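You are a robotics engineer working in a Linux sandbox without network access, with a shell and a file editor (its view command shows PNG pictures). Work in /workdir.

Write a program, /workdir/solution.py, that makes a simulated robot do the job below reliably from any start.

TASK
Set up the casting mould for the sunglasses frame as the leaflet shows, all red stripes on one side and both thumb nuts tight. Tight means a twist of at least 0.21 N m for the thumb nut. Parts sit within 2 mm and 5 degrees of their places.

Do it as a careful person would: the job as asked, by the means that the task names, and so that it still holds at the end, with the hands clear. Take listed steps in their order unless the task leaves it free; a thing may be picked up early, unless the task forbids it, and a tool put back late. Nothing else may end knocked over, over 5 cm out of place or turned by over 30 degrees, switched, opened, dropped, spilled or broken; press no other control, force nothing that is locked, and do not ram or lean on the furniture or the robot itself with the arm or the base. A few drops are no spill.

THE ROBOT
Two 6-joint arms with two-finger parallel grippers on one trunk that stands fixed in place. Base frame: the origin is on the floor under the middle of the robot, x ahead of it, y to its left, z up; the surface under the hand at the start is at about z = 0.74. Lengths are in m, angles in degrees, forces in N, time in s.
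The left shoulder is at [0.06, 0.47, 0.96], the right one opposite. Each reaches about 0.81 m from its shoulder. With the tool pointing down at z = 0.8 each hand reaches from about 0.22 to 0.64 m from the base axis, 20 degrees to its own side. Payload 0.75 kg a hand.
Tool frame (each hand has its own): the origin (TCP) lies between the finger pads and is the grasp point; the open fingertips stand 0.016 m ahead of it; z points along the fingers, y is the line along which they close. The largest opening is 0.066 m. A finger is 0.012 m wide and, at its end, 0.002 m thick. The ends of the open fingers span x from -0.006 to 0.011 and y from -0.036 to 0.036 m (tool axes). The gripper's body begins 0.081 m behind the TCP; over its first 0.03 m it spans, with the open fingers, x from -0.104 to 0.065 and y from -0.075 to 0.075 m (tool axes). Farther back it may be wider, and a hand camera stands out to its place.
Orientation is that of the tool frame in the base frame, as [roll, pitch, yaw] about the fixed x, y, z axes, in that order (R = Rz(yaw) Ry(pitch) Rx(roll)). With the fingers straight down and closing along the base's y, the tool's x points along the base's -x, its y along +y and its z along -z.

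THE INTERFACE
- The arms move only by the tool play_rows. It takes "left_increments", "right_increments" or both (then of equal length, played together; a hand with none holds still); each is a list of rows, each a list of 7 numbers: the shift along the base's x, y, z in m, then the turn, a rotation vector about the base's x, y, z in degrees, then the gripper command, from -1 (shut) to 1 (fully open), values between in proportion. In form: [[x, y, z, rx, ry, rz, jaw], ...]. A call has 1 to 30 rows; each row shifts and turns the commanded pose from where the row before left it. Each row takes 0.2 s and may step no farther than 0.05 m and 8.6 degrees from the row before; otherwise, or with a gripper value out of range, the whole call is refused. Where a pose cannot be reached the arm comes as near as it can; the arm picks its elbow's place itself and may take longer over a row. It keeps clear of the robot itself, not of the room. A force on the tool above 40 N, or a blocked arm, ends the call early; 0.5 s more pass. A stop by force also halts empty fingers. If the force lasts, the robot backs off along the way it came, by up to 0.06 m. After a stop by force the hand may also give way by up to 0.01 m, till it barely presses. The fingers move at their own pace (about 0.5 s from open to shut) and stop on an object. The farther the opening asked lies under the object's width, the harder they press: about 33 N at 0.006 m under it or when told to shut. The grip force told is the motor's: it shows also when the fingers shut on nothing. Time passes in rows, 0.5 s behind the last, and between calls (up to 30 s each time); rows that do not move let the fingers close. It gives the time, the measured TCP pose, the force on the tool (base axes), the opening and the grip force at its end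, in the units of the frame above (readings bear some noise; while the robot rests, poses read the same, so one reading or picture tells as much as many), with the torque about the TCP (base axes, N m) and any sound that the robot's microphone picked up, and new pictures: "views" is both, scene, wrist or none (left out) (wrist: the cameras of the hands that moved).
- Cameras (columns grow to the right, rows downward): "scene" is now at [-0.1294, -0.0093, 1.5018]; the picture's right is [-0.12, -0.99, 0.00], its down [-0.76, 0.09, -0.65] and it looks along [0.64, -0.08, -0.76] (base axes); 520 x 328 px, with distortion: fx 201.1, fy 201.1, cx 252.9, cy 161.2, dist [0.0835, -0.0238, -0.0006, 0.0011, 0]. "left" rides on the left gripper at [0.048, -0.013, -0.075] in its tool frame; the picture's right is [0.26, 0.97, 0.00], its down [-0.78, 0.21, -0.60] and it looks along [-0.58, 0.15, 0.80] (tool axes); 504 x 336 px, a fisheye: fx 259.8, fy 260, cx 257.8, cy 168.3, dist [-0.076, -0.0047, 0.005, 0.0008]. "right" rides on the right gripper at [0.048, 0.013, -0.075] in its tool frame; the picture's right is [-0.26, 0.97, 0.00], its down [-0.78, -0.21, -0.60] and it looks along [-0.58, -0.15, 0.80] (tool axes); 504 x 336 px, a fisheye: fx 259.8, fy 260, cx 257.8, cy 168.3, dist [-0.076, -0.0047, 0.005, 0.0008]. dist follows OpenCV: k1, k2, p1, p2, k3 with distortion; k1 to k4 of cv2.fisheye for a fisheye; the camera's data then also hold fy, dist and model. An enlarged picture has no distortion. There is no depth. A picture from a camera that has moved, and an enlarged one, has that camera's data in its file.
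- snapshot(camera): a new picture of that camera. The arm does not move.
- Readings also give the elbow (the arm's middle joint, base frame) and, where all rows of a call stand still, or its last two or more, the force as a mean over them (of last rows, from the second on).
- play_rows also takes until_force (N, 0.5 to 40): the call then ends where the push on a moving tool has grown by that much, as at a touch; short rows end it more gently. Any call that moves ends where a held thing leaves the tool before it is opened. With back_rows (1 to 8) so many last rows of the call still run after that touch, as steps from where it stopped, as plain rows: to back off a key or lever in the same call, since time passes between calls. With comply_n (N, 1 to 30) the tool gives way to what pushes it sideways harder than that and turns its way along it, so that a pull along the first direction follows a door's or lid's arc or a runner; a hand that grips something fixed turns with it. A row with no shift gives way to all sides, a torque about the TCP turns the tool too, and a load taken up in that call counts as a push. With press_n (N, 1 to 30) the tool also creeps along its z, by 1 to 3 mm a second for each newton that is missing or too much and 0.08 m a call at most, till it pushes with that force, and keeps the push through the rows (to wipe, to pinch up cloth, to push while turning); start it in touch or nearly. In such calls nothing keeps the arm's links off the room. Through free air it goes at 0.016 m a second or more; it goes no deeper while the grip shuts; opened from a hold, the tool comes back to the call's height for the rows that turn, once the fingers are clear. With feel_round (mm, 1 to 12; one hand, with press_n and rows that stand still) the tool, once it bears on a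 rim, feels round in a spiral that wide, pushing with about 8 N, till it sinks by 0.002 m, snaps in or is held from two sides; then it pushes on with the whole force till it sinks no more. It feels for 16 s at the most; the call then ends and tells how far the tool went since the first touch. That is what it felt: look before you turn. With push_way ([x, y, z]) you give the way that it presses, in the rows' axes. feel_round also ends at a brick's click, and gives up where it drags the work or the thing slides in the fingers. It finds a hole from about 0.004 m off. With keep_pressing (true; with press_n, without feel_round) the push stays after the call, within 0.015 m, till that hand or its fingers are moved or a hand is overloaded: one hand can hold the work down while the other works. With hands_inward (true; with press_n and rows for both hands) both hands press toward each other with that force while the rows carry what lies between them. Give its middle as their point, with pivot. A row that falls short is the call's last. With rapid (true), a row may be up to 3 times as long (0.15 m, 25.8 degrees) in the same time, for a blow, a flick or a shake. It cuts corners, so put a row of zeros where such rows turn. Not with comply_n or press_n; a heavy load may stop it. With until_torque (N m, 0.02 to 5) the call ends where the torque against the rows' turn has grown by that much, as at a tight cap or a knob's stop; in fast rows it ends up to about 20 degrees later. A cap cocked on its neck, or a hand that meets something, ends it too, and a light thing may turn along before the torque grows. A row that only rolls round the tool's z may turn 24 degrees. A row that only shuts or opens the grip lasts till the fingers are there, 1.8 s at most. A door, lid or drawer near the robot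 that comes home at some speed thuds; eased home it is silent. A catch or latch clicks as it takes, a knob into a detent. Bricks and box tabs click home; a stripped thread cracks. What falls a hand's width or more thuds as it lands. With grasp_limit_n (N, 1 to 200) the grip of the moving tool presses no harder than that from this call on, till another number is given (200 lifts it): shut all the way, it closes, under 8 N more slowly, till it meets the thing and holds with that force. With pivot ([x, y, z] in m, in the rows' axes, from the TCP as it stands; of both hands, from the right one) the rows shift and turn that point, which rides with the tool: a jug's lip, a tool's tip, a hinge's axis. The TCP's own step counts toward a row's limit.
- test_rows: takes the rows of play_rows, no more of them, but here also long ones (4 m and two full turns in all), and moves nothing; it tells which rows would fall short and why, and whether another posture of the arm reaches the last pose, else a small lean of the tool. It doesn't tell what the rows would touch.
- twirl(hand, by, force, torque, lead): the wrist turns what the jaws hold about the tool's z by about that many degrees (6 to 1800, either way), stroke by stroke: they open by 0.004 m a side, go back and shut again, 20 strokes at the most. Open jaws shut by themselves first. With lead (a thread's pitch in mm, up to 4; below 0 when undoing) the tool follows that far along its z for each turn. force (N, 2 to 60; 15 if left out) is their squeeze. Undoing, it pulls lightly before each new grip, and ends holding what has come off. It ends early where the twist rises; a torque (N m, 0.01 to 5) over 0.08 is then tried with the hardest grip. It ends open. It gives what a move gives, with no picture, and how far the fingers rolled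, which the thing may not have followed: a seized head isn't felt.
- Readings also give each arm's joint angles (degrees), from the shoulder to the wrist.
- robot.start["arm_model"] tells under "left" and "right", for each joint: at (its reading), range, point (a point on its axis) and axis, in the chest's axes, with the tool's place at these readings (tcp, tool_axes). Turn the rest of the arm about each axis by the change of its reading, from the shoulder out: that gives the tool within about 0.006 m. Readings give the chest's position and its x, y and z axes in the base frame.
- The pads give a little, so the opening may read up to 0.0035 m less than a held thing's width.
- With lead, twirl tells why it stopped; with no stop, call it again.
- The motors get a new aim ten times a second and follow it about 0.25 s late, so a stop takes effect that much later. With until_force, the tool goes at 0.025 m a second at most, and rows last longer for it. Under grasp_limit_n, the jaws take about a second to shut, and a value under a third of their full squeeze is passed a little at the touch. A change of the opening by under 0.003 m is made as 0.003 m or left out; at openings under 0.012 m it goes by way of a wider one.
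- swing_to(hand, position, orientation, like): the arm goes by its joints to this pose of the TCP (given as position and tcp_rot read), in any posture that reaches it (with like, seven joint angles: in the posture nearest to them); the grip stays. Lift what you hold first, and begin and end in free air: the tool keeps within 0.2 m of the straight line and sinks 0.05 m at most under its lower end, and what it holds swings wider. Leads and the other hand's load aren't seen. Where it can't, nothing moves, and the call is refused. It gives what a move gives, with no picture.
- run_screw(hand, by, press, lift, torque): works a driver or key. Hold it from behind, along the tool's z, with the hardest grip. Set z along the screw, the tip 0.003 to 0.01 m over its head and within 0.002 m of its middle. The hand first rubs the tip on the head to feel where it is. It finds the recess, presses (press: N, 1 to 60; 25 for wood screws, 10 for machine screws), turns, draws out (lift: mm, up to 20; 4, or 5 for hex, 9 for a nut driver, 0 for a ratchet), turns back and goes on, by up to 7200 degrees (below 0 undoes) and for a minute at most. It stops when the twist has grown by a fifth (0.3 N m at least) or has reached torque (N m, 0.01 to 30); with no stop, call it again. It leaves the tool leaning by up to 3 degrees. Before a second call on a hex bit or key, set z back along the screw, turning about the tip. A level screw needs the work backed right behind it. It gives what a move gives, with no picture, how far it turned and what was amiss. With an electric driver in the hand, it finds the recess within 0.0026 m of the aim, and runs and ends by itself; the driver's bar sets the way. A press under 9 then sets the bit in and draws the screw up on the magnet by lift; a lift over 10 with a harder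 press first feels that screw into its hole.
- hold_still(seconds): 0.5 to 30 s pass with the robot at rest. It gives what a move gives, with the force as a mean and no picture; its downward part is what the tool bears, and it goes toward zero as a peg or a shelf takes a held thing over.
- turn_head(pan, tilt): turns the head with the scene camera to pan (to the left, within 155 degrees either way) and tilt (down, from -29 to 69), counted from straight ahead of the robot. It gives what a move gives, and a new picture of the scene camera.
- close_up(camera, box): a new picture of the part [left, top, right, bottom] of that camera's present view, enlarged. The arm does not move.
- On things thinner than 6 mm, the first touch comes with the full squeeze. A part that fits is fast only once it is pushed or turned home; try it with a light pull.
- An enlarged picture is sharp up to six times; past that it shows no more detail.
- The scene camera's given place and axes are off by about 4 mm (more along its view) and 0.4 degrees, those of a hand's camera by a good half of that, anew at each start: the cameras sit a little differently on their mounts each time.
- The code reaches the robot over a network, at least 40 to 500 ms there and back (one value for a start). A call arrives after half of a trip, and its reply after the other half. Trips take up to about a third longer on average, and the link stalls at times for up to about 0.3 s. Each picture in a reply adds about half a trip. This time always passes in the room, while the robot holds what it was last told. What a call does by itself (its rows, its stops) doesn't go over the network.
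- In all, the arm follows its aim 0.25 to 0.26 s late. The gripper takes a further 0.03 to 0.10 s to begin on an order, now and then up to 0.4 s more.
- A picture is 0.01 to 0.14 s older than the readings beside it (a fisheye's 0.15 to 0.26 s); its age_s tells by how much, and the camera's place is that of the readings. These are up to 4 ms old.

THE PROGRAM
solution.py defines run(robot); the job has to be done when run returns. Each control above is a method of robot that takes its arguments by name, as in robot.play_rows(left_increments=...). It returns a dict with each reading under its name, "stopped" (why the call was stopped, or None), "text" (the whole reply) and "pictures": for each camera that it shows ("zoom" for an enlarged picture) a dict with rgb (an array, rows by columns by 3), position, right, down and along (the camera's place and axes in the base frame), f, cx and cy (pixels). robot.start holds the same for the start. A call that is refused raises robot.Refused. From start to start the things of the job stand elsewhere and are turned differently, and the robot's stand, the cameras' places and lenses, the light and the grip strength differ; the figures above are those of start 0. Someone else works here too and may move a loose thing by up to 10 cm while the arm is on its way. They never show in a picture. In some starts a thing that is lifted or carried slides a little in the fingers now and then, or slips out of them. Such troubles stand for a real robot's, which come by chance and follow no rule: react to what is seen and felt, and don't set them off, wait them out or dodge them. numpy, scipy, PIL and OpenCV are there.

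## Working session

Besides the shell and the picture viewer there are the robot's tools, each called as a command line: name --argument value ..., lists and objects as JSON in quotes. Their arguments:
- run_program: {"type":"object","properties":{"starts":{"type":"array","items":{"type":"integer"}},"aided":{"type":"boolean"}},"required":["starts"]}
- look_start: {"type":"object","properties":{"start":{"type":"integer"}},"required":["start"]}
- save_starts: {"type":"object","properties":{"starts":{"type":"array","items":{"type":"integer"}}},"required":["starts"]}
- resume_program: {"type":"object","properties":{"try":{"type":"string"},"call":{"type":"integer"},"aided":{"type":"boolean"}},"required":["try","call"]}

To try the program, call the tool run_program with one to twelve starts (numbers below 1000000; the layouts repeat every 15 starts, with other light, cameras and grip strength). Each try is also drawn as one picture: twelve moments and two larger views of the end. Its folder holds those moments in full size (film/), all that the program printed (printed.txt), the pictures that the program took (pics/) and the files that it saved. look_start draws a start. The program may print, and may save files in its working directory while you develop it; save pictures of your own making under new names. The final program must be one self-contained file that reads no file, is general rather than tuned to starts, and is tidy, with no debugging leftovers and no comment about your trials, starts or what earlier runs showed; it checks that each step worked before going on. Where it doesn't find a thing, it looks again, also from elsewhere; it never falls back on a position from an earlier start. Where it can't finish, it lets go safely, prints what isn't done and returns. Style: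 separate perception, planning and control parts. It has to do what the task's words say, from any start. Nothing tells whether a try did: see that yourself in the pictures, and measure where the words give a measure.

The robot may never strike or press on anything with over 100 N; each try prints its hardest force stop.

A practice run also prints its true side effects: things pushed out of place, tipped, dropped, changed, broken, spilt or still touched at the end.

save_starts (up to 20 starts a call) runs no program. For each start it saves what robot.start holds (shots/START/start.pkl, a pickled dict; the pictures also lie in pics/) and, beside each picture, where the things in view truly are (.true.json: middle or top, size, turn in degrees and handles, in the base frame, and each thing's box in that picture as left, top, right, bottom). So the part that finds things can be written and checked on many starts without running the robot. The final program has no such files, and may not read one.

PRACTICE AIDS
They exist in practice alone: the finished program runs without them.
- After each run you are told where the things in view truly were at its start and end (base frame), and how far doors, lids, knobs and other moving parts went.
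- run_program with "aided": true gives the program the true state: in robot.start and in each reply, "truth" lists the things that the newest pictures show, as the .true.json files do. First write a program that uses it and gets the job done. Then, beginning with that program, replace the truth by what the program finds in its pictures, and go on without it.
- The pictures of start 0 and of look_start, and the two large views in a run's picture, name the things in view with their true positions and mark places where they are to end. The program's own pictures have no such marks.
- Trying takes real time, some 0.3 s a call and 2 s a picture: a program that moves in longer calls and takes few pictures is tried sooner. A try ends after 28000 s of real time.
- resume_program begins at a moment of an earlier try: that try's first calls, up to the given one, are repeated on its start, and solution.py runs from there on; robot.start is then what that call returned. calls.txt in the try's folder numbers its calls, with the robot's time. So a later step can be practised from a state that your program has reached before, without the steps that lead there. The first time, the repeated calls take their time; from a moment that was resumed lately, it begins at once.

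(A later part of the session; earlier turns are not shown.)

```bash
cd /workdir && cat src/c_parts.py src/d_vision.py
```

```text
class Kind:
    """A sort of part: its shape, the turns that leave it alike, and where the fingertips may pinch it.

    A pinch is a point in the part, the bearing of the line along which the fingers close, and the width there.
    `entry` is how far the part travels from the mouth of its place to its seat.
    """

    def __init__(self, name, solid, pinches, entry, folds=1, flips=False):
        self.name, self.solid, self.pinches = name, solid.finish(), pinches
        self.entry, self.round = entry * MM, folds > 2
        self.height = solid.corners[:, 2].max()
        self.turns = np.array([frame(rot_z(2 * np.pi * k / folds)) for k in range(folds)])
        self.alike = np.r_[self.turns, frame(rot_y(np.pi), UP * self.height) @ self.turns] if flips else self.turns


class Thing:
    """A body in the room."""

    def __init__(self, solid, pose, kind=None):
        self.solid, self.pose, self.kind = solid, pose, kind

    @property
    def body(self):
        return self.solid, self.pose

    @property
    def middle(self):
        return apply(self.pose, self.solid.middle)


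ROUND = 24
STUD, STUD_TOP = 97, 70
LENS = np.array([(24, 17), (23.4, 18.4), (22.1, 19), (-23.5, 19), (-24.8, 18.4), (-25.4, 17), (-25.3, 9.8), (-24, 1.3),
                 (-18.8, -12.9), (-16.1, -15.5), (-9.8, -18.3), (-6.1, -19), (6, -19), (9.4, -18.5), (16.4, -15.8),
                 (18.9, -13.2), (20.2, -10.4), (23.6, 1.9), (24, 5.1)])
NOSE = rounded([(4.5, 10), (-4.5, 10), (-9, -10), (9, -10)], 2)


def mirrored(outline, side):
    return (outline * [side, 1])[::side]


def pin_shape(radius, height, chamfer):
    return Solid(0.7).prism(circle(radius), 0, height, chamfer, chamfer)


def lens_kind(name, side):
    solid = Solid(1).prism(mirrored(LENS, side), 0, 22, 1.2, 1.2).hole(circle(4.5), 22, 1.2)
    return Kind(name, solid, [((0, 0, z), 90, 38) for z in (14, 16)] + [((-0.7 * side, 11, 14), 0, 49.4)], 10)


def plate_shape(height, chamfer, level, gap, rim):
    """What the cavity plate and the cover share: the stripe, the holes for studs and pins, the places of the cores."""
    solid = Solid(1.2).prism(box(224, 60, 5), 0, height, top=chamfer)
    for side in (-1, 1):
        solid.hole(circle(4.65, STUD * side), height, chamfer).hole(circle(3.35, 82 * side, -20 * side), height, chamfer)
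        solid.hole(mirrored(grown(LENS, gap) + [35, 0], side), level, rim)
        solid.hole(box(6 + 2 * gap, 10 + 2 * gap, 0, 68 * side, 11), level, rim)
    solid.hole(grown(NOSE, gap) + [0, -9], level, rim)
    return solid.mark(np.insert(box(60, 5.2, 0, 30, height / 2), 1, -30, axis=1))


def cavity_shape():
    solid = plate_shape(14, 0.4, 9, 0.35, 0)
    return solid.hole(circle(4.45, -35), 4).hole(circle(4.45, 35), 4)


def cover_shape():
    solid = plate_shape(12, 0.6, 12, 0.75, 0.6).hole(circle(4.35, 0, 18), 12, 0.6)
    return solid.hole(circle(3.45, -68, -17), 12, 0.6).hole(circle(3.45, 68, -17), 12, 0.6)


def bar_shape():
    solid = Solid(1.2).prism(box(220, 18, 3), 0, 8, top=0.6)
    return solid.hole(circle(4.65, -STUD), 8, 0.6).hole(circle(4.65, STUD), 8, 0.6)


def bolster_shape():
    solid = Solid(1.2).prism(box(248, 90, 6), 0, 14, top=0.5)
    for side in (-1, 1):
        solid.turned([(3.95, 14), (3.95, STUD_TOP - 1.8), (3, STUD_TOP)], STUD * side, stands=True)
        solid.hole(circle(4.15, 35 * side), 14, 0.5)
    return solid.mark(np.c_[box(60, 6, 0, 30, -38), np.full(4, 14)]).finish()


def board_shape():
    return Solid(3).prism(box(250, 250), 0, 12).finish()


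def on_axis(width, *heights):
    return [((0, 0, z), 0, width) for z in heights]


CORE_PIN = Kind("core pin", pin_shape(4, 28, 1.2), on_axis(8, 19, 22), 10, ROUND, flips=True)
GUIDE_PIN = Kind("guide pin", pin_shape(3, 22, 1), on_axis(6, 15, 17), 10, ROUND, flips=True)
BLUE_CORE, YELLOW_CORE = lens_kind("blue lens core", -1), lens_kind("yellow lens core", 1)
INSERT = Kind("hinge insert", Solid(0.7).prism(box(6, 10), 0, 22, 1, 1),
              [((0, 0, z), bearing, width) for z in (15, 17.5) for bearing, width in ((0, 6), (90, 10))], 10, 2, flips=True)
NOSE_CORE = Kind("nose core", Solid(0.8).prism(NOSE, 0, 22, 1.2, 1.2),
                 [pinch for z in (15, 17) for pinch in (((0, 0, z), 90, 20), ((0, -1, z), 0, 14))], 10, flips=True)
CAVITY = Kind("cavity plate", cavity_shape(), [((0, 0, 6), 90, 60)], 56)
COVER = Kind("cover plate", cover_shape(), [((0, 0, 5), 90, 60)], 42)
BAR = Kind("clamp bar", bar_shape(), [((0, 0, 3.5), 90, 18)], 30)
WASHER = Kind("washer", Solid(0.7).prism(circle(9.85), 0, 5).hole(circle(4.45), 5, 0.8), on_axis(20, 2), 22, ROUND)
NUT = Kind("thumb nut", Solid(0.8).prism(circle(8.5), 0, 5).prism(circle(13.85), 5, 15).hole(circle(4.35), 15),
           on_axis(28, 9), 17, ROUND)
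FUNNEL = Kind("funnel", Solid(1).prism(circle(4), 0, 7, bottom=0.8).prism(circle(6.9), 7, 18)
              .turned([(6.9, 18), (16.9, 33.6), (16.9, 45)]).hole(circle(13.9), 45), on_axis(34, 38), 7, ROUND)
RISER = Kind("riser", Solid(0.8).prism(circle(3.1), 0, 7, bottom=0.6).prism(circle(6), 7, 45).hole(circle(2.95), 45),
             on_axis(12, 27, 35), 7, ROUND)

# The leaflet: each part's kind and its place on the bolster, with x to the right and y to the back.
LEAFLET = [(CORE_PIN, 35, 0, 4), (CORE_PIN, -35, 0, 4), (CAVITY, 0, 0, 14), (BLUE_CORE, -35, 0, 18), (YELLOW_CORE, 35, 0, 18),
           (INSERT, -68, 11, 18), (INSERT, 68, 11, 18), (NOSE_CORE, 0, -9, 18), (GUIDE_PIN, -82, 20, 18), (GUIDE_PIN, 82, -20, 18),
           (COVER, 0, 0, 28), (BAR, 0, 0, 40), (WASHER, -STUD, 0, 48), (WASHER, STUD, 0, 48), (NUT, -STUD, 0, 53), (NUT, STUD, 0, 53),
           (FUNNEL, 0, 18, 33), (RISER, -68, -17, 33), (RISER, 68, -17, 33)]


def finger_ring(back, front, inner, outer, z):
    return box(front - back, outer - inner, 0, (front + back) / 2, (inner + outer) / 2), z


FINGERTIP = Solid(0.8).loft([finger_ring(-20.2, 19.3, 5.4, 24.6, -36), finger_ring(-0.9, 9.2, 0, 1.4, 16)]).finish()
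FINGER = (Solid(3).loft([finger_ring(-20.2, 19.3, 5.4, 24.6, -36), finger_ring(-0.9, 9.2, 0, 1.4, 16)])
          .loft([finger_ring(-22, 22, 7, 28, -78), finger_ring(-30, 30, 6.8, 29, -54), finger_ring(-25, 28, 6, 28, -42),
                 finger_ring(-20.2, 19.3, 5.4, 24.6, -36)]).finish())
RAIL = Solid(5).prism(box(50, 154, 0, -5), -102, -78).finish()
PALM = (Solid(5).prism(box(58, 162, 0, -5), -106, -74).prism(box(70, 62, 0, -6), -220, -106)
        .plate([(20, -84), (45, -74), (57, -70), (68, -81), (60, -96), (20, -96)], -25, 25)
        .plate([(-104, -93), (-120, -117), (-75, -142), (-40, -140), (-40, -117)], -28, 28).finish())
FOREARM = Solid(10).prism(box(90, 90), -20, 330).finish()
PINCH = np.array([4, 0, 15.5]) * MM


def hand_bodies(tool, width, palm=RAIL, finger=FINGER):
    """The fingers and the body behind them."""
    fingers = [(finger, tool @ frame(np.diag([1, side, 1]), (0, side * width / 2, 0))) for side in (1, -1)]
    return fingers + [(palm, tool)] * bool(palm)


# ======================================================================================
# Perception
# ======================================================================================

class Picture:
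    """One picture with its lens, its camera's pose and whatever of the hand stands in it."""

    def __init__(self, data, pose, blockers=()):
        self.data, self.pose, self.blockers = data, pose, list(blockers)
        self.rgb = cv2.GaussianBlur(data["rgb"].astype(np.float32), (0, 0), 0.7)
        self.size = np.array(self.rgb.shape[1::-1])
        self.focal = np.array([data["f"], data.get("fy", data["f"])])
        self.centre = np.array([data["cx"], data["cy"]])

    @property
    def eye(self):
        return self.pose[:3, 3]

    def pixels(self, points):
        local = (points - self.eye) @ self.pose[:3, :3]
        xy, z = local[..., :2], local[..., 2:]
        k = self.data.get("dist")
        if self.data.get("model") == "fisheye":
            r = np.linalg.norm(xy, axis=-1, keepdims=True) + 1e-12
            angle = np.minimum(np.arctan2(r, z), 1.5)
            xy = xy / r * angle * np.polyval([k[3], k[2], k[1], k[0], 1], angle ** 2)
        else:
            xy = xy / np.maximum(z, 1e-4)
            if k is not None:
                r2 = np.minimum((xy ** 2).sum(-1, keepdims=True), 3.0)
                xy = (xy * (np.polyval([k[4], k[1], k[0], 1], r2) + 2 * (xy @ [k[3], k[2]])[..., None])
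                      + r2 * [k[3], k[2]])
        return self.centre + self.focal * xy

    def inside(self, pixels, border=3):
        return ((pixels > border) & (pixels < self.size - 1 - border)).all(-1)

    def blocked(self, points, others=()):
        """Which points are hidden by the hand or by other bodies."""
        hidden = np.zeros(len(points), bool)
        for bodies, margin in ((self.blockers, 1.2 * MM), (others, -0.25 * MM)):
            for solid, pose in bodies:
                back = inverse(pose)
                hidden |= solid.hides(apply(back, points), apply(back, self.eye), margin)
        return hidden

    def sample(self, image, pixels):
        flat = pixels.reshape(-1, 2).astype(np.float32)
        padded = np.resize(flat, (len(flat) // 1024 + 1, 1024, 2))
        values = cv2.remap(image, padded, None, cv2.INTER_LINEAR, borderMode=cv2.BORDER_REPLICATE)
        return values.reshape(-1, *image.shape[2:])[:len(flat)].reshape(pixels.shape[:-1] + image.shape[2:])

    def edge_points(self, bodies, others=(), apart=0.0):
        """The bodies' edge points that show, with their pixels and their normals in the picture."""
        points, ways = [], []
        for k, (solid, pose) in enumerate(bodies):
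            eye = apply(inverse(pose), self.eye)
            seen = solid.seen_edges(eye)
            pitch = solid.spacing * MM * self.focal[0] / np.linalg.norm(eye - solid.middle)
            seen = seen[::max(1, int(apart / pitch))]
            world = apply(pose, solid.points[seen])
            keep = np.flatnonzero(self.inside(self.pixels(world)))
            keep = keep[~self.blocked(world[keep], [*bodies[:k], *bodies[k + 1:], *others])]
            points.append(world[keep])
            ways.append(solid.ways[seen[keep]] @ pose[:3, :3].T)
        points = np.concatenate(points)
        pixels = self.pixels(points)
        along = unit(self.pixels(points + 1e-4 * np.concatenate(ways)) - pixels)
        return points, pixels, along[:, ::-1] * [-1, 1]

    def steps_across(self, pixels, normals, reach):
        """The steps in colour along each normal: how far off each one lies and how strong it is."""
        ticks = np.arange(-reach - 2, reach + 3)
        lines = pixels[:, None] + ticks[:, None] * normals[:, None]
        aside = normals[:, None, ::-1] * [-1, 1]
        profile = self.sample(self.rgb, np.stack([lines - aside, lines, lines + aside])).mean(0)
        slope = np.linalg.norm(profile[:, 2:] - profile[:, :-2], axis=-1) / 2
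        before, at, after = slope[:, :-2], slope[:, 1:-1], slope[:, 2:]
        peak = (at >= before) & (at > after) & (at > 1.5)
        offsets = ticks[2:-2] + 0.5 * (before - after) / np.minimum(before - 2 * at + after, -1e-6)
        return offsets * peak, np.minimum(at, 12) * peak


class Match:
    """How a body lies on the edges in pictures: the motion that brought it there and how well it fits."""

    def __init__(self, motion, information, support, count):
        self.motion, self.information, self.support, self.count = motion, information, support, count


def align(pictures, bodies, anchor, spread, reaches, others=()):
    """The rigid motion of the bodies that lays their edges on those in the pictures.

    `spread` is how far they may be off, along and about the axes of `anchor`.
    `reaches` are the distances in pixels within which edges are sought, round by round.
    """
    prior = np.diag(1 / np.square(spread))
    local = np.eye(4)
    for reach in reaches:
        now = anchor @ local
        moved = [(solid, now @ inverse(anchor) @ pose) for solid, pose in bodies]
        rows = []
        for picture in pictures:
            points, pixels, normals = picture.edge_points(moved, others, apart=max(3, reach / 2))
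            if len(points):
                probes = picture.pixels(points[:, None] + 1e-5 * now[:3, :3].T) - pixels[:, None]
                slide = (probes * normals[:, None]).sum(-1) / 1e-5
                turn = np.cross(apply(inverse(now), points), slide)
                rows.append((np.c_[slide, turn], *picture.steps_across(pixels, normals, reach)))
        if not rows:
            return Match(np.eye(4), np.zeros((6, 6)), 0.0, 0)
        jacobian, offsets, strengths = map(np.concatenate, zip(*rows))
        step = np.zeros(6)
        for sigma in np.geomspace(reach / 1.5, max(reach / 6, 0.7), 7):
            weights = strengths * np.exp(-0.5 * ((offsets - (jacobian @ step)[:, None]) / sigma) ** 2)
            total = weights.sum(1)
            targets, trust = (weights * offsets).sum(1) / (total + 1e-9), total / (total + 2)
            weighted = jacobian.T * trust / (4 * sigma ** 2)
            information = weighted @ jacobian
            step = np.linalg.solve(information + prior, weighted @ targets - prior @ to_twist(local))
        local = local @ from_twist(step)
    return Match(anchor @ local @ inverse(anchor), information, trust.mean(), len(trust))


class Sighting:
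    """Where a fixed body was seen to lie in a camera's frame, and how sure that is."""

    def __init__(self, camera, joints, target, picture, anchor, match):
        self.camera, self.joints, self.target = camera, joints, target
        self.anchor = inverse(target.pose) @ anchor
        self.seen = inverse(picture.pose) @ match.motion @ anchor
        loose = np.diag([1 / 0.05 ** 2] * 3 + [1 / 0.3 ** 2] * 3)
        scatter = np.diag([(0.2 * MM) ** 2] * 3 + [(0.08 * DEG) ** 2] * 3)
        self.whiten = np.linalg.inv(np.linalg.cholesky(np.linalg.inv(match.information + loose) + scatter))


class Calibration:
    """Finds the errors of the joint readings and camera mounts, and the places of the fixed bodies."""

    ARM_SPREAD = np.r_[np.array([1.2, 1.2, 1.2, 3, 3, 3]) * DEG, [3 * MM] * 3, [0.25 * DEG] * 3]
    HEAD_SPREAD = np.r_[[6 * MM] * 3, [0.5 * DEG] * 3]

    def __init__(self, models):
        self.models = models
        self.head_errors = np.zeros(6)
        self.sightings = []

    def camera_pose(self, camera, joints):
        """The true pose of a hand's camera at these joint readings, or of the head's at this given pose."""
        if camera == "scene":
            return joints @ from_twist(self.head_errors)
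        return self.models[camera].true_pose(joints) @ self.models[camera].mount

    def misfit(self, sighting):
        expected = inverse(self.camera_pose(sighting.camera, sighting.joints)) @ sighting.target.pose
        return sighting.whiten @ to_twist(inverse(sighting.seen) @ expected @ sighting.anchor)

    def solve(self):
        targets = list(dict.fromkeys(sighting.target for sighting in self.sightings))
        spread = np.r_[self.ARM_SPREAD, self.ARM_SPREAD, self.HEAD_SPREAD]
        state = np.r_[self.models["right"].errors, self.models["left"].errors, self.head_errors,
                      [v for target in targets for v in (*target.pose[:2, 3], yaw_of(target.pose))]]
        columns = {"right": range(12), "left": range(12, 24), "scene": range(24, 30)}

        def adopt(x):
            self.models["right"].errors, self.models["left"].errors = x[:12], x[12:24]
            self.head_errors = x[24:30]
            for target, (px, py, yaw) in zip(targets, x[30:].reshape(-1, 3)):
                target.pose = flat_frame(px, py, target.pose[2, 3], yaw)

        jacobians = np.zeros((len(self.sightings), 6, len(state)))
        for turn in range(6):
            adopt(state)
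            misfits = np.array([self.misfit(sighting) for sighting in self.sightings])
            for column in range(len(state)) if turn in (0, 3) else ():
                adopt(state + 1e-6 * (np.arange(len(state)) == column))
                for k, sighting in enumerate(self.sightings):
                    if column in columns[sighting.camera] or (column - 30) // 3 == targets.index(sighting.target):
                        jacobians[k, :, column] = (self.misfit(sighting) - misfits[k]) / 1e-6
            trust = 1 / np.sqrt(1 + (misfits ** 2).sum(1) / 12) ** (0.5 if turn < 2 else 1)
            rows = np.vstack([np.concatenate(jacobians * trust[:, None, None]), np.eye(30, len(state)) / spread[:, None]])
            wanted = -np.r_[(misfits * trust[:, None]).ravel(), state[:30] / spread]
            state = state + np.linalg.lstsq(rows, wanted, rcond=None)[0]
        adopt(state)


class Cameras:
    """Takes pictures and gives them their true camera poses."""

    def __init__(self, robot, hands, calibration):
        self.robot, self.hands, self.calibration = robot, hands, calibration
        self.latest = dict(robot.start["pictures"])

    def picture(self, camera, data):
        if camera == "scene":
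            joints = camera_frame(data)
            blockers = [body for hand in self.hands.values() for body in hand_bodies(hand.pose, hand.width)]
        else:
            hand = self.hands[camera]
            joints = hand.model.joints_at(data)
            blockers = hand_bodies(hand.model.true_pose(joints), hand.width)
        picture = Picture(data, self.calibration.camera_pose(camera, joints), blockers)
        picture.camera, picture.joints = camera, joints
        return picture

    def wide(self, camera):
        self.latest[camera] = self.robot.snapshot(camera=camera)["pictures"][camera]
        return self.picture(camera, self.latest[camera])

    def close(self, camera, points, border=6):
        """An enlarged picture that holds these points."""
        if camera == "scene":
            pose = self.calibration.camera_pose(camera, camera_frame(self.latest[camera]))
        else:
            pose = self.calibration.camera_pose(camera, self.hands[camera].q)
        lens = Picture(self.latest[camera], pose)
        pixels = lens.pixels(np.atleast_2d(points)).clip(0, lens.size)
        shape = lens.size / lens.size[0] if camera == "scene" else np.ones(2)
        half = np.minimum(max(((np.ptp(pixels, axis=0) / 2 + border) / shape).max(), 36) * shape, lens.size / 2)
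        middle = np.clip((pixels.min(0) + pixels.max(0)) / 2, half, lens.size - half)
        corners = [int(round(v)) for v in (*(middle - half), *(middle + half))]
        return self.picture(camera, self.robot.close_up(camera=camera, box=corners)["pictures"]["zoom"])
```

```bash
cd /workdir && cat src/f_plan.py src/g_control.py src/h_job.py
```

```text
# ======================================================================================
# Planning
# ======================================================================================

def clearance(bodies, obstacles, limit):
    """The least distance between the bodies and the obstacles or the table, up to the limit."""
    if obstacles:
        middles = np.array([apply(pose, solid.middle) for solid, pose in obstacles])
        radii = np.array([solid.radius for solid, _ in obstacles])
    for solid, pose in bodies:
        corners = apply(pose, solid.corners)
        limit = min(limit, corners[:, 2].min() - TABLE)
        near = np.linalg.norm(middles - apply(pose, solid.middle), axis=1) - radii - solid.radius < limit if obstacles else ()
        for (other, place), close in zip(obstacles, near):
            if close and limit > 0:
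                there = apply(inverse(place), corners)
                apart = np.maximum(there.min(0) - other.boxes[:, 1], other.boxes[:, 0] - there.max(0)).max(1).min()
                if apart < limit:
                    limit = other.distance(there, limit)
                    limit = solid.distance(apply(inverse(pose) @ place, other.cloud), limit)
    return limit


def arm_bodies(model, q, width):
    points, _, tool = model.chain(q + model.errors[:6])
    along = unit(points[2] - points[3])
    across = unit(np.cross(UP, along))
    return hand_bodies(tool, width, PALM) + [(FOREARM, frame(np.c_[across, np.cross(along, across), along], points[3]))]


class Grip:
    """The tool's pose in a part's frame, pitched about the line along which the fingers close."""

    def __init__(self, pinch, pitch, swapped):
        point, bearing, width = pinch
        axes = rot_z(bearing * DEG - np.pi / 2 + np.pi * swapped) @ rot_y(np.pi + pitch)
        self.pose = frame(axes, np.array(point) * MM - axes @ PINCH)
        self.pitch, self.width, self.bearing = pitch, width * MM, bearing


def grips_of(kind):
    sides = (False, True) if len(kind.turns) == 1 else (False,)
    return [Grip(pinch, pitch * DEG, swapped) for pinch in kind.pinches for pitch in range(-60, 61, 5) for swapped in sides]


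def strain(model, poses):
    """How awkward tool poses are for an arm; without end where it can't take them."""
    q = model.joints_for(poses)
    leeway = model.leeway(q)
    cost = (np.maximum(1 - leeway / (np.array([10, 10, 25, 40, 20, 25]) * DEG), 0) ** 2).sum(-1) + (q[..., 3] / 2) ** 2
    cost += 0.6 * (1 + poses[..., 2, 2]) + 3 * poses[..., 2, 1] ** 2
    return np.where(leeway.min(-1) > 0, cost, np.inf)


def opening_for(grip, spare):
    return min(grip.width + 2 * spare, OPEN)


class Holds:
    """Every way in which one hand can hold a part at a place, each with its cost. Room is checked on demand."""

    def __init__(self, model, kind, poses, obstacles, lift, spare):
        self.model, self.obstacles, self.lift, self.spare = model, obstacles, lift, spare
        self.grips, self.poses = grips_of(kind), poses
        self.tools = poses[None] @ np.array([grip.pose for grip in self.grips])[:, None]
        self.cost = 0.7 * strain(model, self.tools) + 0.3 * strain(model, raised(self.tools, lift))
        lowest = (self.tools[..., 2, :3] @ PALM.corners.T).min(-1) + self.tools[..., 2, 3]
        self.cost[lowest < TABLE + 2 * MM] = np.inf
        self.checked = np.zeros(self.cost.shape, bool)

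    def check(self, index):
        tool, width = self.tools[index], opening_for(self.grips[index[0]], self.spare)
        room = 3 * MM
        for share in (0, 0.2, 0.5, 1):
            q = self.model.joints_for(raised(tool, share * self.lift))
            room = clearance(arm_bodies(self.model, q, width), self.obstacles, room) if room > 0 else room
        self.cost[index] += np.inf if room < 0.3 * MM else 0.8 * (1 - room / (3 * MM)) ** 2
        self.checked[index] = True


class Move:
    """A part's way from one place to another in one grip."""

    def __init__(self, take, put):
        self.side, self.cost = take.model.side, np.inf
        extra = np.array([0.5 * grip.pitch ** 2 for grip in take.grips])
        while True:
            total = take.cost.min(1) + put.cost.min(1) + extra
            best = total.argmin()
            if not np.isfinite(total[best]):
                return
            first, second = (best, take.cost[best].argmin()), (best, put.cost[best].argmin())
            if not take.checked[first]:
                take.check(first)
            elif not put.checked[second]:
                put.check(second)
            else:
                break
        self.cost, self.grip = total[best], take.grips[best]
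        self.start, self.end = take.poses[first[1]], put.poses[second[1]]


def backed_off(model, q, height):
    """Joint angles that hold the tool higher, drawn in as far as the arm needs."""
    pose = raised(model.true_pose(q), height)
    inwards = unit((model.shoulder - pose[:3, 3]) * [1, 1, 0])
    poses = shifted(np.tile(pose, (16, 1, 1)), np.outer(np.arange(16) * 0.01, inwards))
    joints = model.joints_for(poses)
    return joints[np.argmax(model.leeway(joints)[:, 2] > min(model.leeway(q)[2], 12 * DEG))]


def route(model, start, goal, width, carried, obstacles):
    """Joint angles to pass through, so that the arm and what it carries keep clear on the way."""
    def room(q, limit):
        bodies = arm_bodies(model, q, width) + [(solid, model.true_pose(q) @ held) for solid, held in carried]
        return clearance(bodies, obstacles, limit)

    def free(a, b):
        needed = 0.85 * min(room(a, 25 * MM), room(b, 25 * MM))
        count = int(np.abs(b - a) @ [0.7, 0.7, 0.4, 0.25, 0.25, 0.15] / 0.02) + 2
        return needed > 0 and all(room(q, needed) >= needed for q in np.linspace(a, b, count + 1)[1:-1])

    for height in (0, 0.03, 0.06, 0.1, 0.15):
        ends = [backed_off(model, q, height) for q in (start, goal)] if height else []
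        high = [backed_off(model, (start + goal) / 2, height + 0.04)]
        for stops in (ends, ends[:1] + high + ends[1:]):
            path = [start, *stops, goal]
            if (all(model.leeway(q).min() > -5 * DEG and room(q, 20 * MM) >= 20 * MM for q in stops)
                    and all(free(a, b) for a, b in zip(path, path[1:]))):
                return path[1:]
    return None


# ======================================================================================
# Control
# ======================================================================================

class Hand:
    """Moves one arm to true poses, making up for the sag and friction of its joints.

    A joint sticks until its aim leads it by a certain play, which grows with the load that it bears.
    """

    SAG = np.array([0, 0.18, 0.1, 0.3, 0.3, 0]) * DEG
    PLAY = np.array([0.12, 0.55, 0.36, 0.1, 0.11, 0.15]) * DEG
    PLAY_BY_LOAD = np.array([0, 0.065, 0, 0, 0, 0]) * DEG

    def __init__(self, robot, model):
        self.robot, self.model, self.side = robot, model, model.side
        self.jaw = OPEN
        self.read(robot.start)
        self.command = raised(model.forward(self.q), 7 * MM)

    @property
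    def pose(self):
        return self.model.true_pose(self.q)

    def read(self, reply):
        axes = Rotation.from_euler("xyz", reply[self.side + "_tcp_rot"], degrees=True).as_matrix()
        self.q = self.model.backward(frame(axes, reply[self.side + "_position"]))
        self.width = reply[self.side + "_width"]
        self.force = np.array(reply[self.side + "_contact_force"])
        self.torque = np.array(reply[self.side + "_ft_torque"])

    def band(self, q):
        """The aim at which the joints rest here without friction, and their play to either side of it."""
        load = self.model.load(q)
        return q - self.SAG * load, self.PLAY + self.PLAY_BY_LOAD * np.abs(load)

    def play(self, commands, rest=0, **options):
        """Runs through commanded poses, a row each, and tells why it was stopped, if it was."""
        rows, jaw = [], 2 * self.jaw / OPEN - 1
        for command in commands:
            shift = command[:3, 3] - self.command[:3, 3]
            turn = rotation_vector(command[:3, :3] @ self.command[:3, :3].T) / DEG
            parts = int(max(np.linalg.norm(shift) / 0.049, np.linalg.norm(turn) / 8.5)) + 1
            rows += [[*(shift / parts), *(turn / parts), jaw]] * parts
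            self.command = command
        rows += [[0.0] * 6 + [jaw]] * rest
        for first in range(0, len(rows), 30):
            reply = self.robot.play_rows(**{self.side + "_increments": rows[first:first + 30]}, **options)
            self.read(reply)
            if reply["stopped"]:
                self.command = self.model.forward(self.q)
                return reply["stopped"]
        return None

    def follow(self, path, rest=0, free=True):
        """Runs through joint angles, a row each. Where a joint turns back, its play is taken up first."""
        start = last = self.q
        middle, play = self.band(last)
        lead = (self.model.backward(self.command) - middle) / play
        gentle = np.abs(np.diff([start, *path], axis=0)).max() < 2 * DEG
        aims = []
        for q in path:
            moving = np.abs(q - last) > 0.002 * DEG
            wanted = np.where(moving, np.sign(q - last), lead)
            if gentle and (np.abs(wanted - lead) * play).max() > 0.5 * DEG:
                aims += [middle + play * (lead + (wanted - lead) * share) for share in (0.55, 0.9)]
            last, lead = q, wanted
            middle, play = self.band(q)
            aims.append(middle + play * lead)
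        stopped = self.play([self.model.forward(aim) for aim in aims], rest)
        if free and not stopped:
            self.learn(aims[-1], lead, self.q - start)
        return stopped

    def learn(self, aim, lead, moved):
        """Corrects the belief about the commanded pose by where the joints came to rest in free air."""
        middle, play = self.band(self.q)
        slid = (np.abs(lead) == 1) & (moved * lead > 0.04 * DEG)
        aim = np.where(slid, (aim + middle + play * lead) / 2, np.clip(aim, middle - play, middle + play))
        self.command = self.model.forward(aim)

    def sweep(self, *goals, rest=0):
        """Goes by the joints through these joint angles."""
        path = [self.q]
        for goal in goals:
            ends = [self.model.forward(q)[:3, 3] for q in (path[-1], goal)]
            count = int(max(np.abs(goal - path[-1]).max() / (7 * DEG), np.linalg.norm(ends[1] - ends[0]) / 0.035)) + 2
            shares = np.linspace(0, 1, count + 1)[1:]
            path += list(path[-1] + np.outer((shares + (1 - np.cos(np.pi * shares)) / 2) / 2, goal - path[-1]))
        return self.follow(path[1:], rest)

    def glide(self, goal, step=5 * MM, rest=0, free=True):
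        """Goes on a straight line to a true pose."""
        return self.follow(self.model.joints_for(np.array(between(self.pose, goal, step))), rest, free)

    def error(self, goal, point):
        """How far a point that rides with the tool is from where it should be, and how far the tool is turned."""
        return np.r_[apply(self.pose, point) - apply(goal, point), rotation_vector(self.pose[:3, :3] @ goal[:3, :3].T)]

    def nudge(self, goal, point, tolerance, rest=1, free=True):
        """A short, slow move that leaves to the wrist what the heavy joints would have to turn back for."""
        exact = self.model.joints_for(goal)
        points, axes, _ = self.model.chain(exact + self.model.errors[:6])
        jacobian = np.r_[np.cross(axes, apply(goal, point) - points).T, axes.T] / tolerance[:, None]
        middle, play = self.band(self.q)
        lead = np.clip((self.model.backward(self.command) - middle) / play, -1, 1)
        options = []
        for held in itertools.product((False, True), repeat=3):
            held = np.r_[held, [False] * 3]
            off = np.where(held, self.q - exact, 0)
            off[~held] = np.linalg.lstsq(jacobian[:, ~held], -jacobian @ off, rcond=None)[0]
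            slack = np.where(held, 0, 0.15 + np.abs(np.sign(exact + off - self.q) - lead) / 2)
            options.append((np.sum((jacobian @ off) ** 2) + slack[:3] @ [1, 4, 0.5], exact + off))
        target = min(options, key=lambda option: option[0])[1]
        count = int(np.linalg.norm(self.error(goal, point)[:3]) / (1.5 * MM)) + 1
        return self.follow(np.linspace(self.q, target, count + 1)[1:], rest, free)

    def set_jaw(self, width, rest=1, **options):
        self.jaw = float(np.clip(width, 0, OPEN))
        return self.play([], rest, **options)


# ======================================================================================
# The job
# ======================================================================================

ROUGH = np.r_[0.3 * MM, 0.3 * MM, 0.8 * MM, 0.7 * DEG, 0.7 * DEG, 0.4 * DEG]
FINE = np.r_[0.15 * MM, 0.15 * MM, 0.6 * MM, 0.6 * DEG, 0.6 * DEG, 0.1 * DEG]


class Job:
    def __init__(self, robot):
        self.robot = robot
        self.models = {side: ArmModel(side, robot.start) for side in SIDES}
        self.hands = {side: Hand(robot, self.models[side]) for side in SIDES}
        self.calibration = Calibration(self.models)
        self.cameras = Cameras(robot, self.hands, self.calibration)
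        self.bolster, self.fixed, self.loose, self.mould = None, [], [], []

    def obstacles(self, *without):
        return [thing.body for thing in self.fixed + self.loose + self.mould if thing not in without]

    def travel(self, hand, pose, thing=None, held=None, rest=0):
        other = self.hands["left" if hand.side == "right" else "right"]
        obstacles = self.obstacles(thing) + arm_bodies(other.model, other.q, other.width)
        stops = route(hand.model, hand.q, hand.model.joints_for(pose), hand.jaw if thing is None else hand.width,
                      [(thing.solid, held)] if thing else [], obstacles)
        if stops is None:
            raise Trouble("there is no free way for the %s arm" % hand.side)
        hand.sweep(*stops, rest=rest)

    def park(self, hand):
        self.travel(hand, frame(tool_axes(0, 0, 0), (0.27, 0.42 if hand.side == "left" else -0.44, 1.03)))

    def plan(self, thing, seat):
        kind, obstacles = thing.kind, self.obstacles(thing)
        takes = {side: Holds(model, kind, thing.pose @ kind.alike, obstacles, 40 * MM, 3 * MM) for side, model in self.models.items()}
        puts = {side: Holds(model, kind, seat @ kind.turns, obstacles, kind.entry + 20 * MM, 1.5 * MM) for side, model in self.models.items()}
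        best = min((Move(takes[side], puts[side]) for side in SIDES), key=lambda move: move.cost)
        cost, best.final = best.cost, True
        if cost < 2.5:
            return best
        for yaw in np.arange(0, 360, 360 if kind.round else 15) * DEG:
            spot = flat_frame(min(self.bolster.pose[0, 3] - 0.15, 0.41), 0, TABLE, yaw)
            spots = {side: Holds(model, kind, spot @ kind.turns, obstacles, 40 * MM, 3 * MM) for side, model in self.models.items()}
            first = min((Move(takes[side], spots[side]) for side in SIDES), key=lambda move: move.cost)
            second = min((Move(spots[side], puts[side]) for side in SIDES), key=lambda move: move.cost)
            if first.cost + second.cost + 0.5 < cost:
                cost, best, first.final = first.cost + second.cost + 0.5, first, False
        if not np.isfinite(cost):
            raise Trouble("no hand can bring the %s to its place" % kind.name)
        return best

    def look_at(self, hand, thing, pose, wide=False):
        pictures = [self.cameras.wide(hand.side)] if wide else []
        return pictures + [self.cameras.close(hand.side, apply(pose, thing.solid.corners))]

    def take(self, hand, thing, move):
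        thing.pose = move.start
        hand.jaw = OPEN
        self.travel(hand, raised(thing.pose @ move.grip.pose, 45 * MM))
        hand.glide(raised(thing.pose @ move.grip.pose, 35 * MM), rest=4)
        pictures = self.look_at(hand, thing, thing.pose, wide=thing.solid.radius > 0.05)
        match = align(pictures, [thing.body], frame(None, thing.middle), np.r_[2 * MM, 2 * MM, 0.5 * MM, 0.4 * DEG, 0.4 * DEG, 2 * DEG],
                      (24, 14, 8, 5, 3), self.obstacles(thing))
        thing.pose = match.motion @ thing.pose
        goal = thing.pose @ move.grip.pose
        hand.jaw = opening_for(move.grip, 4 * MM)
        for height in (22, 13, 6, 2.5, 0):
            hand.nudge(raised(goal, height * MM), PINCH, ROUGH)
        if hand.error(goal, PINCH)[2] > 0.7 * MM:
            hand.nudge(goal, PINCH, ROUGH)
        hand.set_jaw(0, rest=3)
        if abs(hand.width - move.grip.width) > 4 * MM:
            raise Trouble("the fingers missed the %s" % thing.kind.name)
        held = inverse(hand.pose) @ thing.pose
        held = shifted(held, [0, -apply(held, apply(move.grip.pose, PINCH))[1], 0])
        hand.glide(raised(hand.pose, 40 * MM), 3 * MM, rest=3)
        return self.check_hold(hand, thing, held)

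    def check_hold(self, hand, thing, held, pictures=None):
        pictures = pictures or self.look_at(hand, thing, hand.pose @ held, wide=thing.solid.radius > 0.05)
        tool = hand.model.true_pose(pictures[-1].joints)
        match = align(pictures, [(thing.solid, tool @ held)], tool @ frame(None, PINCH),
                      np.r_[1 * MM, 0.4 * MM, 0.7 * MM, 1.5 * DEG, 3 * DEG, 1.5 * DEG], (24, 14, 8, 5, 3), self.obstacles(thing))
        return inverse(tool) @ match.motion @ tool @ held

    def put_down(self, hand, thing, held, move):
        self.travel(hand, raised(move.end @ inverse(held), 35 * MM), thing, held)
        for height in (20, 10, 5, 2, 0, -1.5):
            hand.nudge(raised(move.end, height * MM) @ inverse(held), held[:3, 3], ROUGH, free=height > 0)
        thing.pose = move.end
        self.let_go(hand, 4 * MM)

    def let_go(self, hand, spare, height=45 * MM):
        hand.set_jaw(hand.width + 2 * spare + 1 * MM, rest=3)
        hand.glide(raised(hand.pose, height), 3 * MM)

    def insert(self, hand, thing, held, move, receiver):
        kind, seat, tip = thing.kind, move.end, held[:3, 3]
        self.travel(hand, raised(seat @ inverse(held), kind.entry + 22 * MM), thing, held)
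        hand.nudge(raised(seat, kind.entry + 14 * MM) @ inverse(held), tip, ROUGH)
        hand.nudge(raised(seat, kind.entry + 9 * MM) @ inverse(held), tip, ROUGH, rest=4)
        pictures = self.look_at(hand, thing, hand.pose @ held, wide=True)
        held = self.check_hold(hand, thing, held, pictures)
        tip = held[:3, 3]
        match = align(pictures, [receiver.body], frame(None, raised(seat, kind.entry)[:3, 3]), np.r_[[1.5 * MM] * 2, 1 * MM, [0.3 * DEG] * 3],
                      (12, 8, 5, 3), self.obstacles(thing, receiver) + [(thing.solid, hand.pose @ held)])
        seat = match.motion @ seat
        self.descend(hand, kind, held, seat)
        thing.pose = move.end
        self.let_go(hand, 1.5 * MM, kind.entry + 25 * MM)

    def descend(self, hand, kind, held, seat):
        tip, entry = held[:3, 3], kind.entry / MM
        for height in (5.5, 3.2, 1.7):
            hand.nudge(raised(seat, (entry + height) * MM) @ inverse(held), tip, FINE)
        for height in [entry, entry - 1.5, entry - 3, *np.arange(entry - 5, 0.9, -3), 0, -2]:
            hand.nudge(raised(seat, height * MM) @ inverse(held), tip, FINE, free=False)
```

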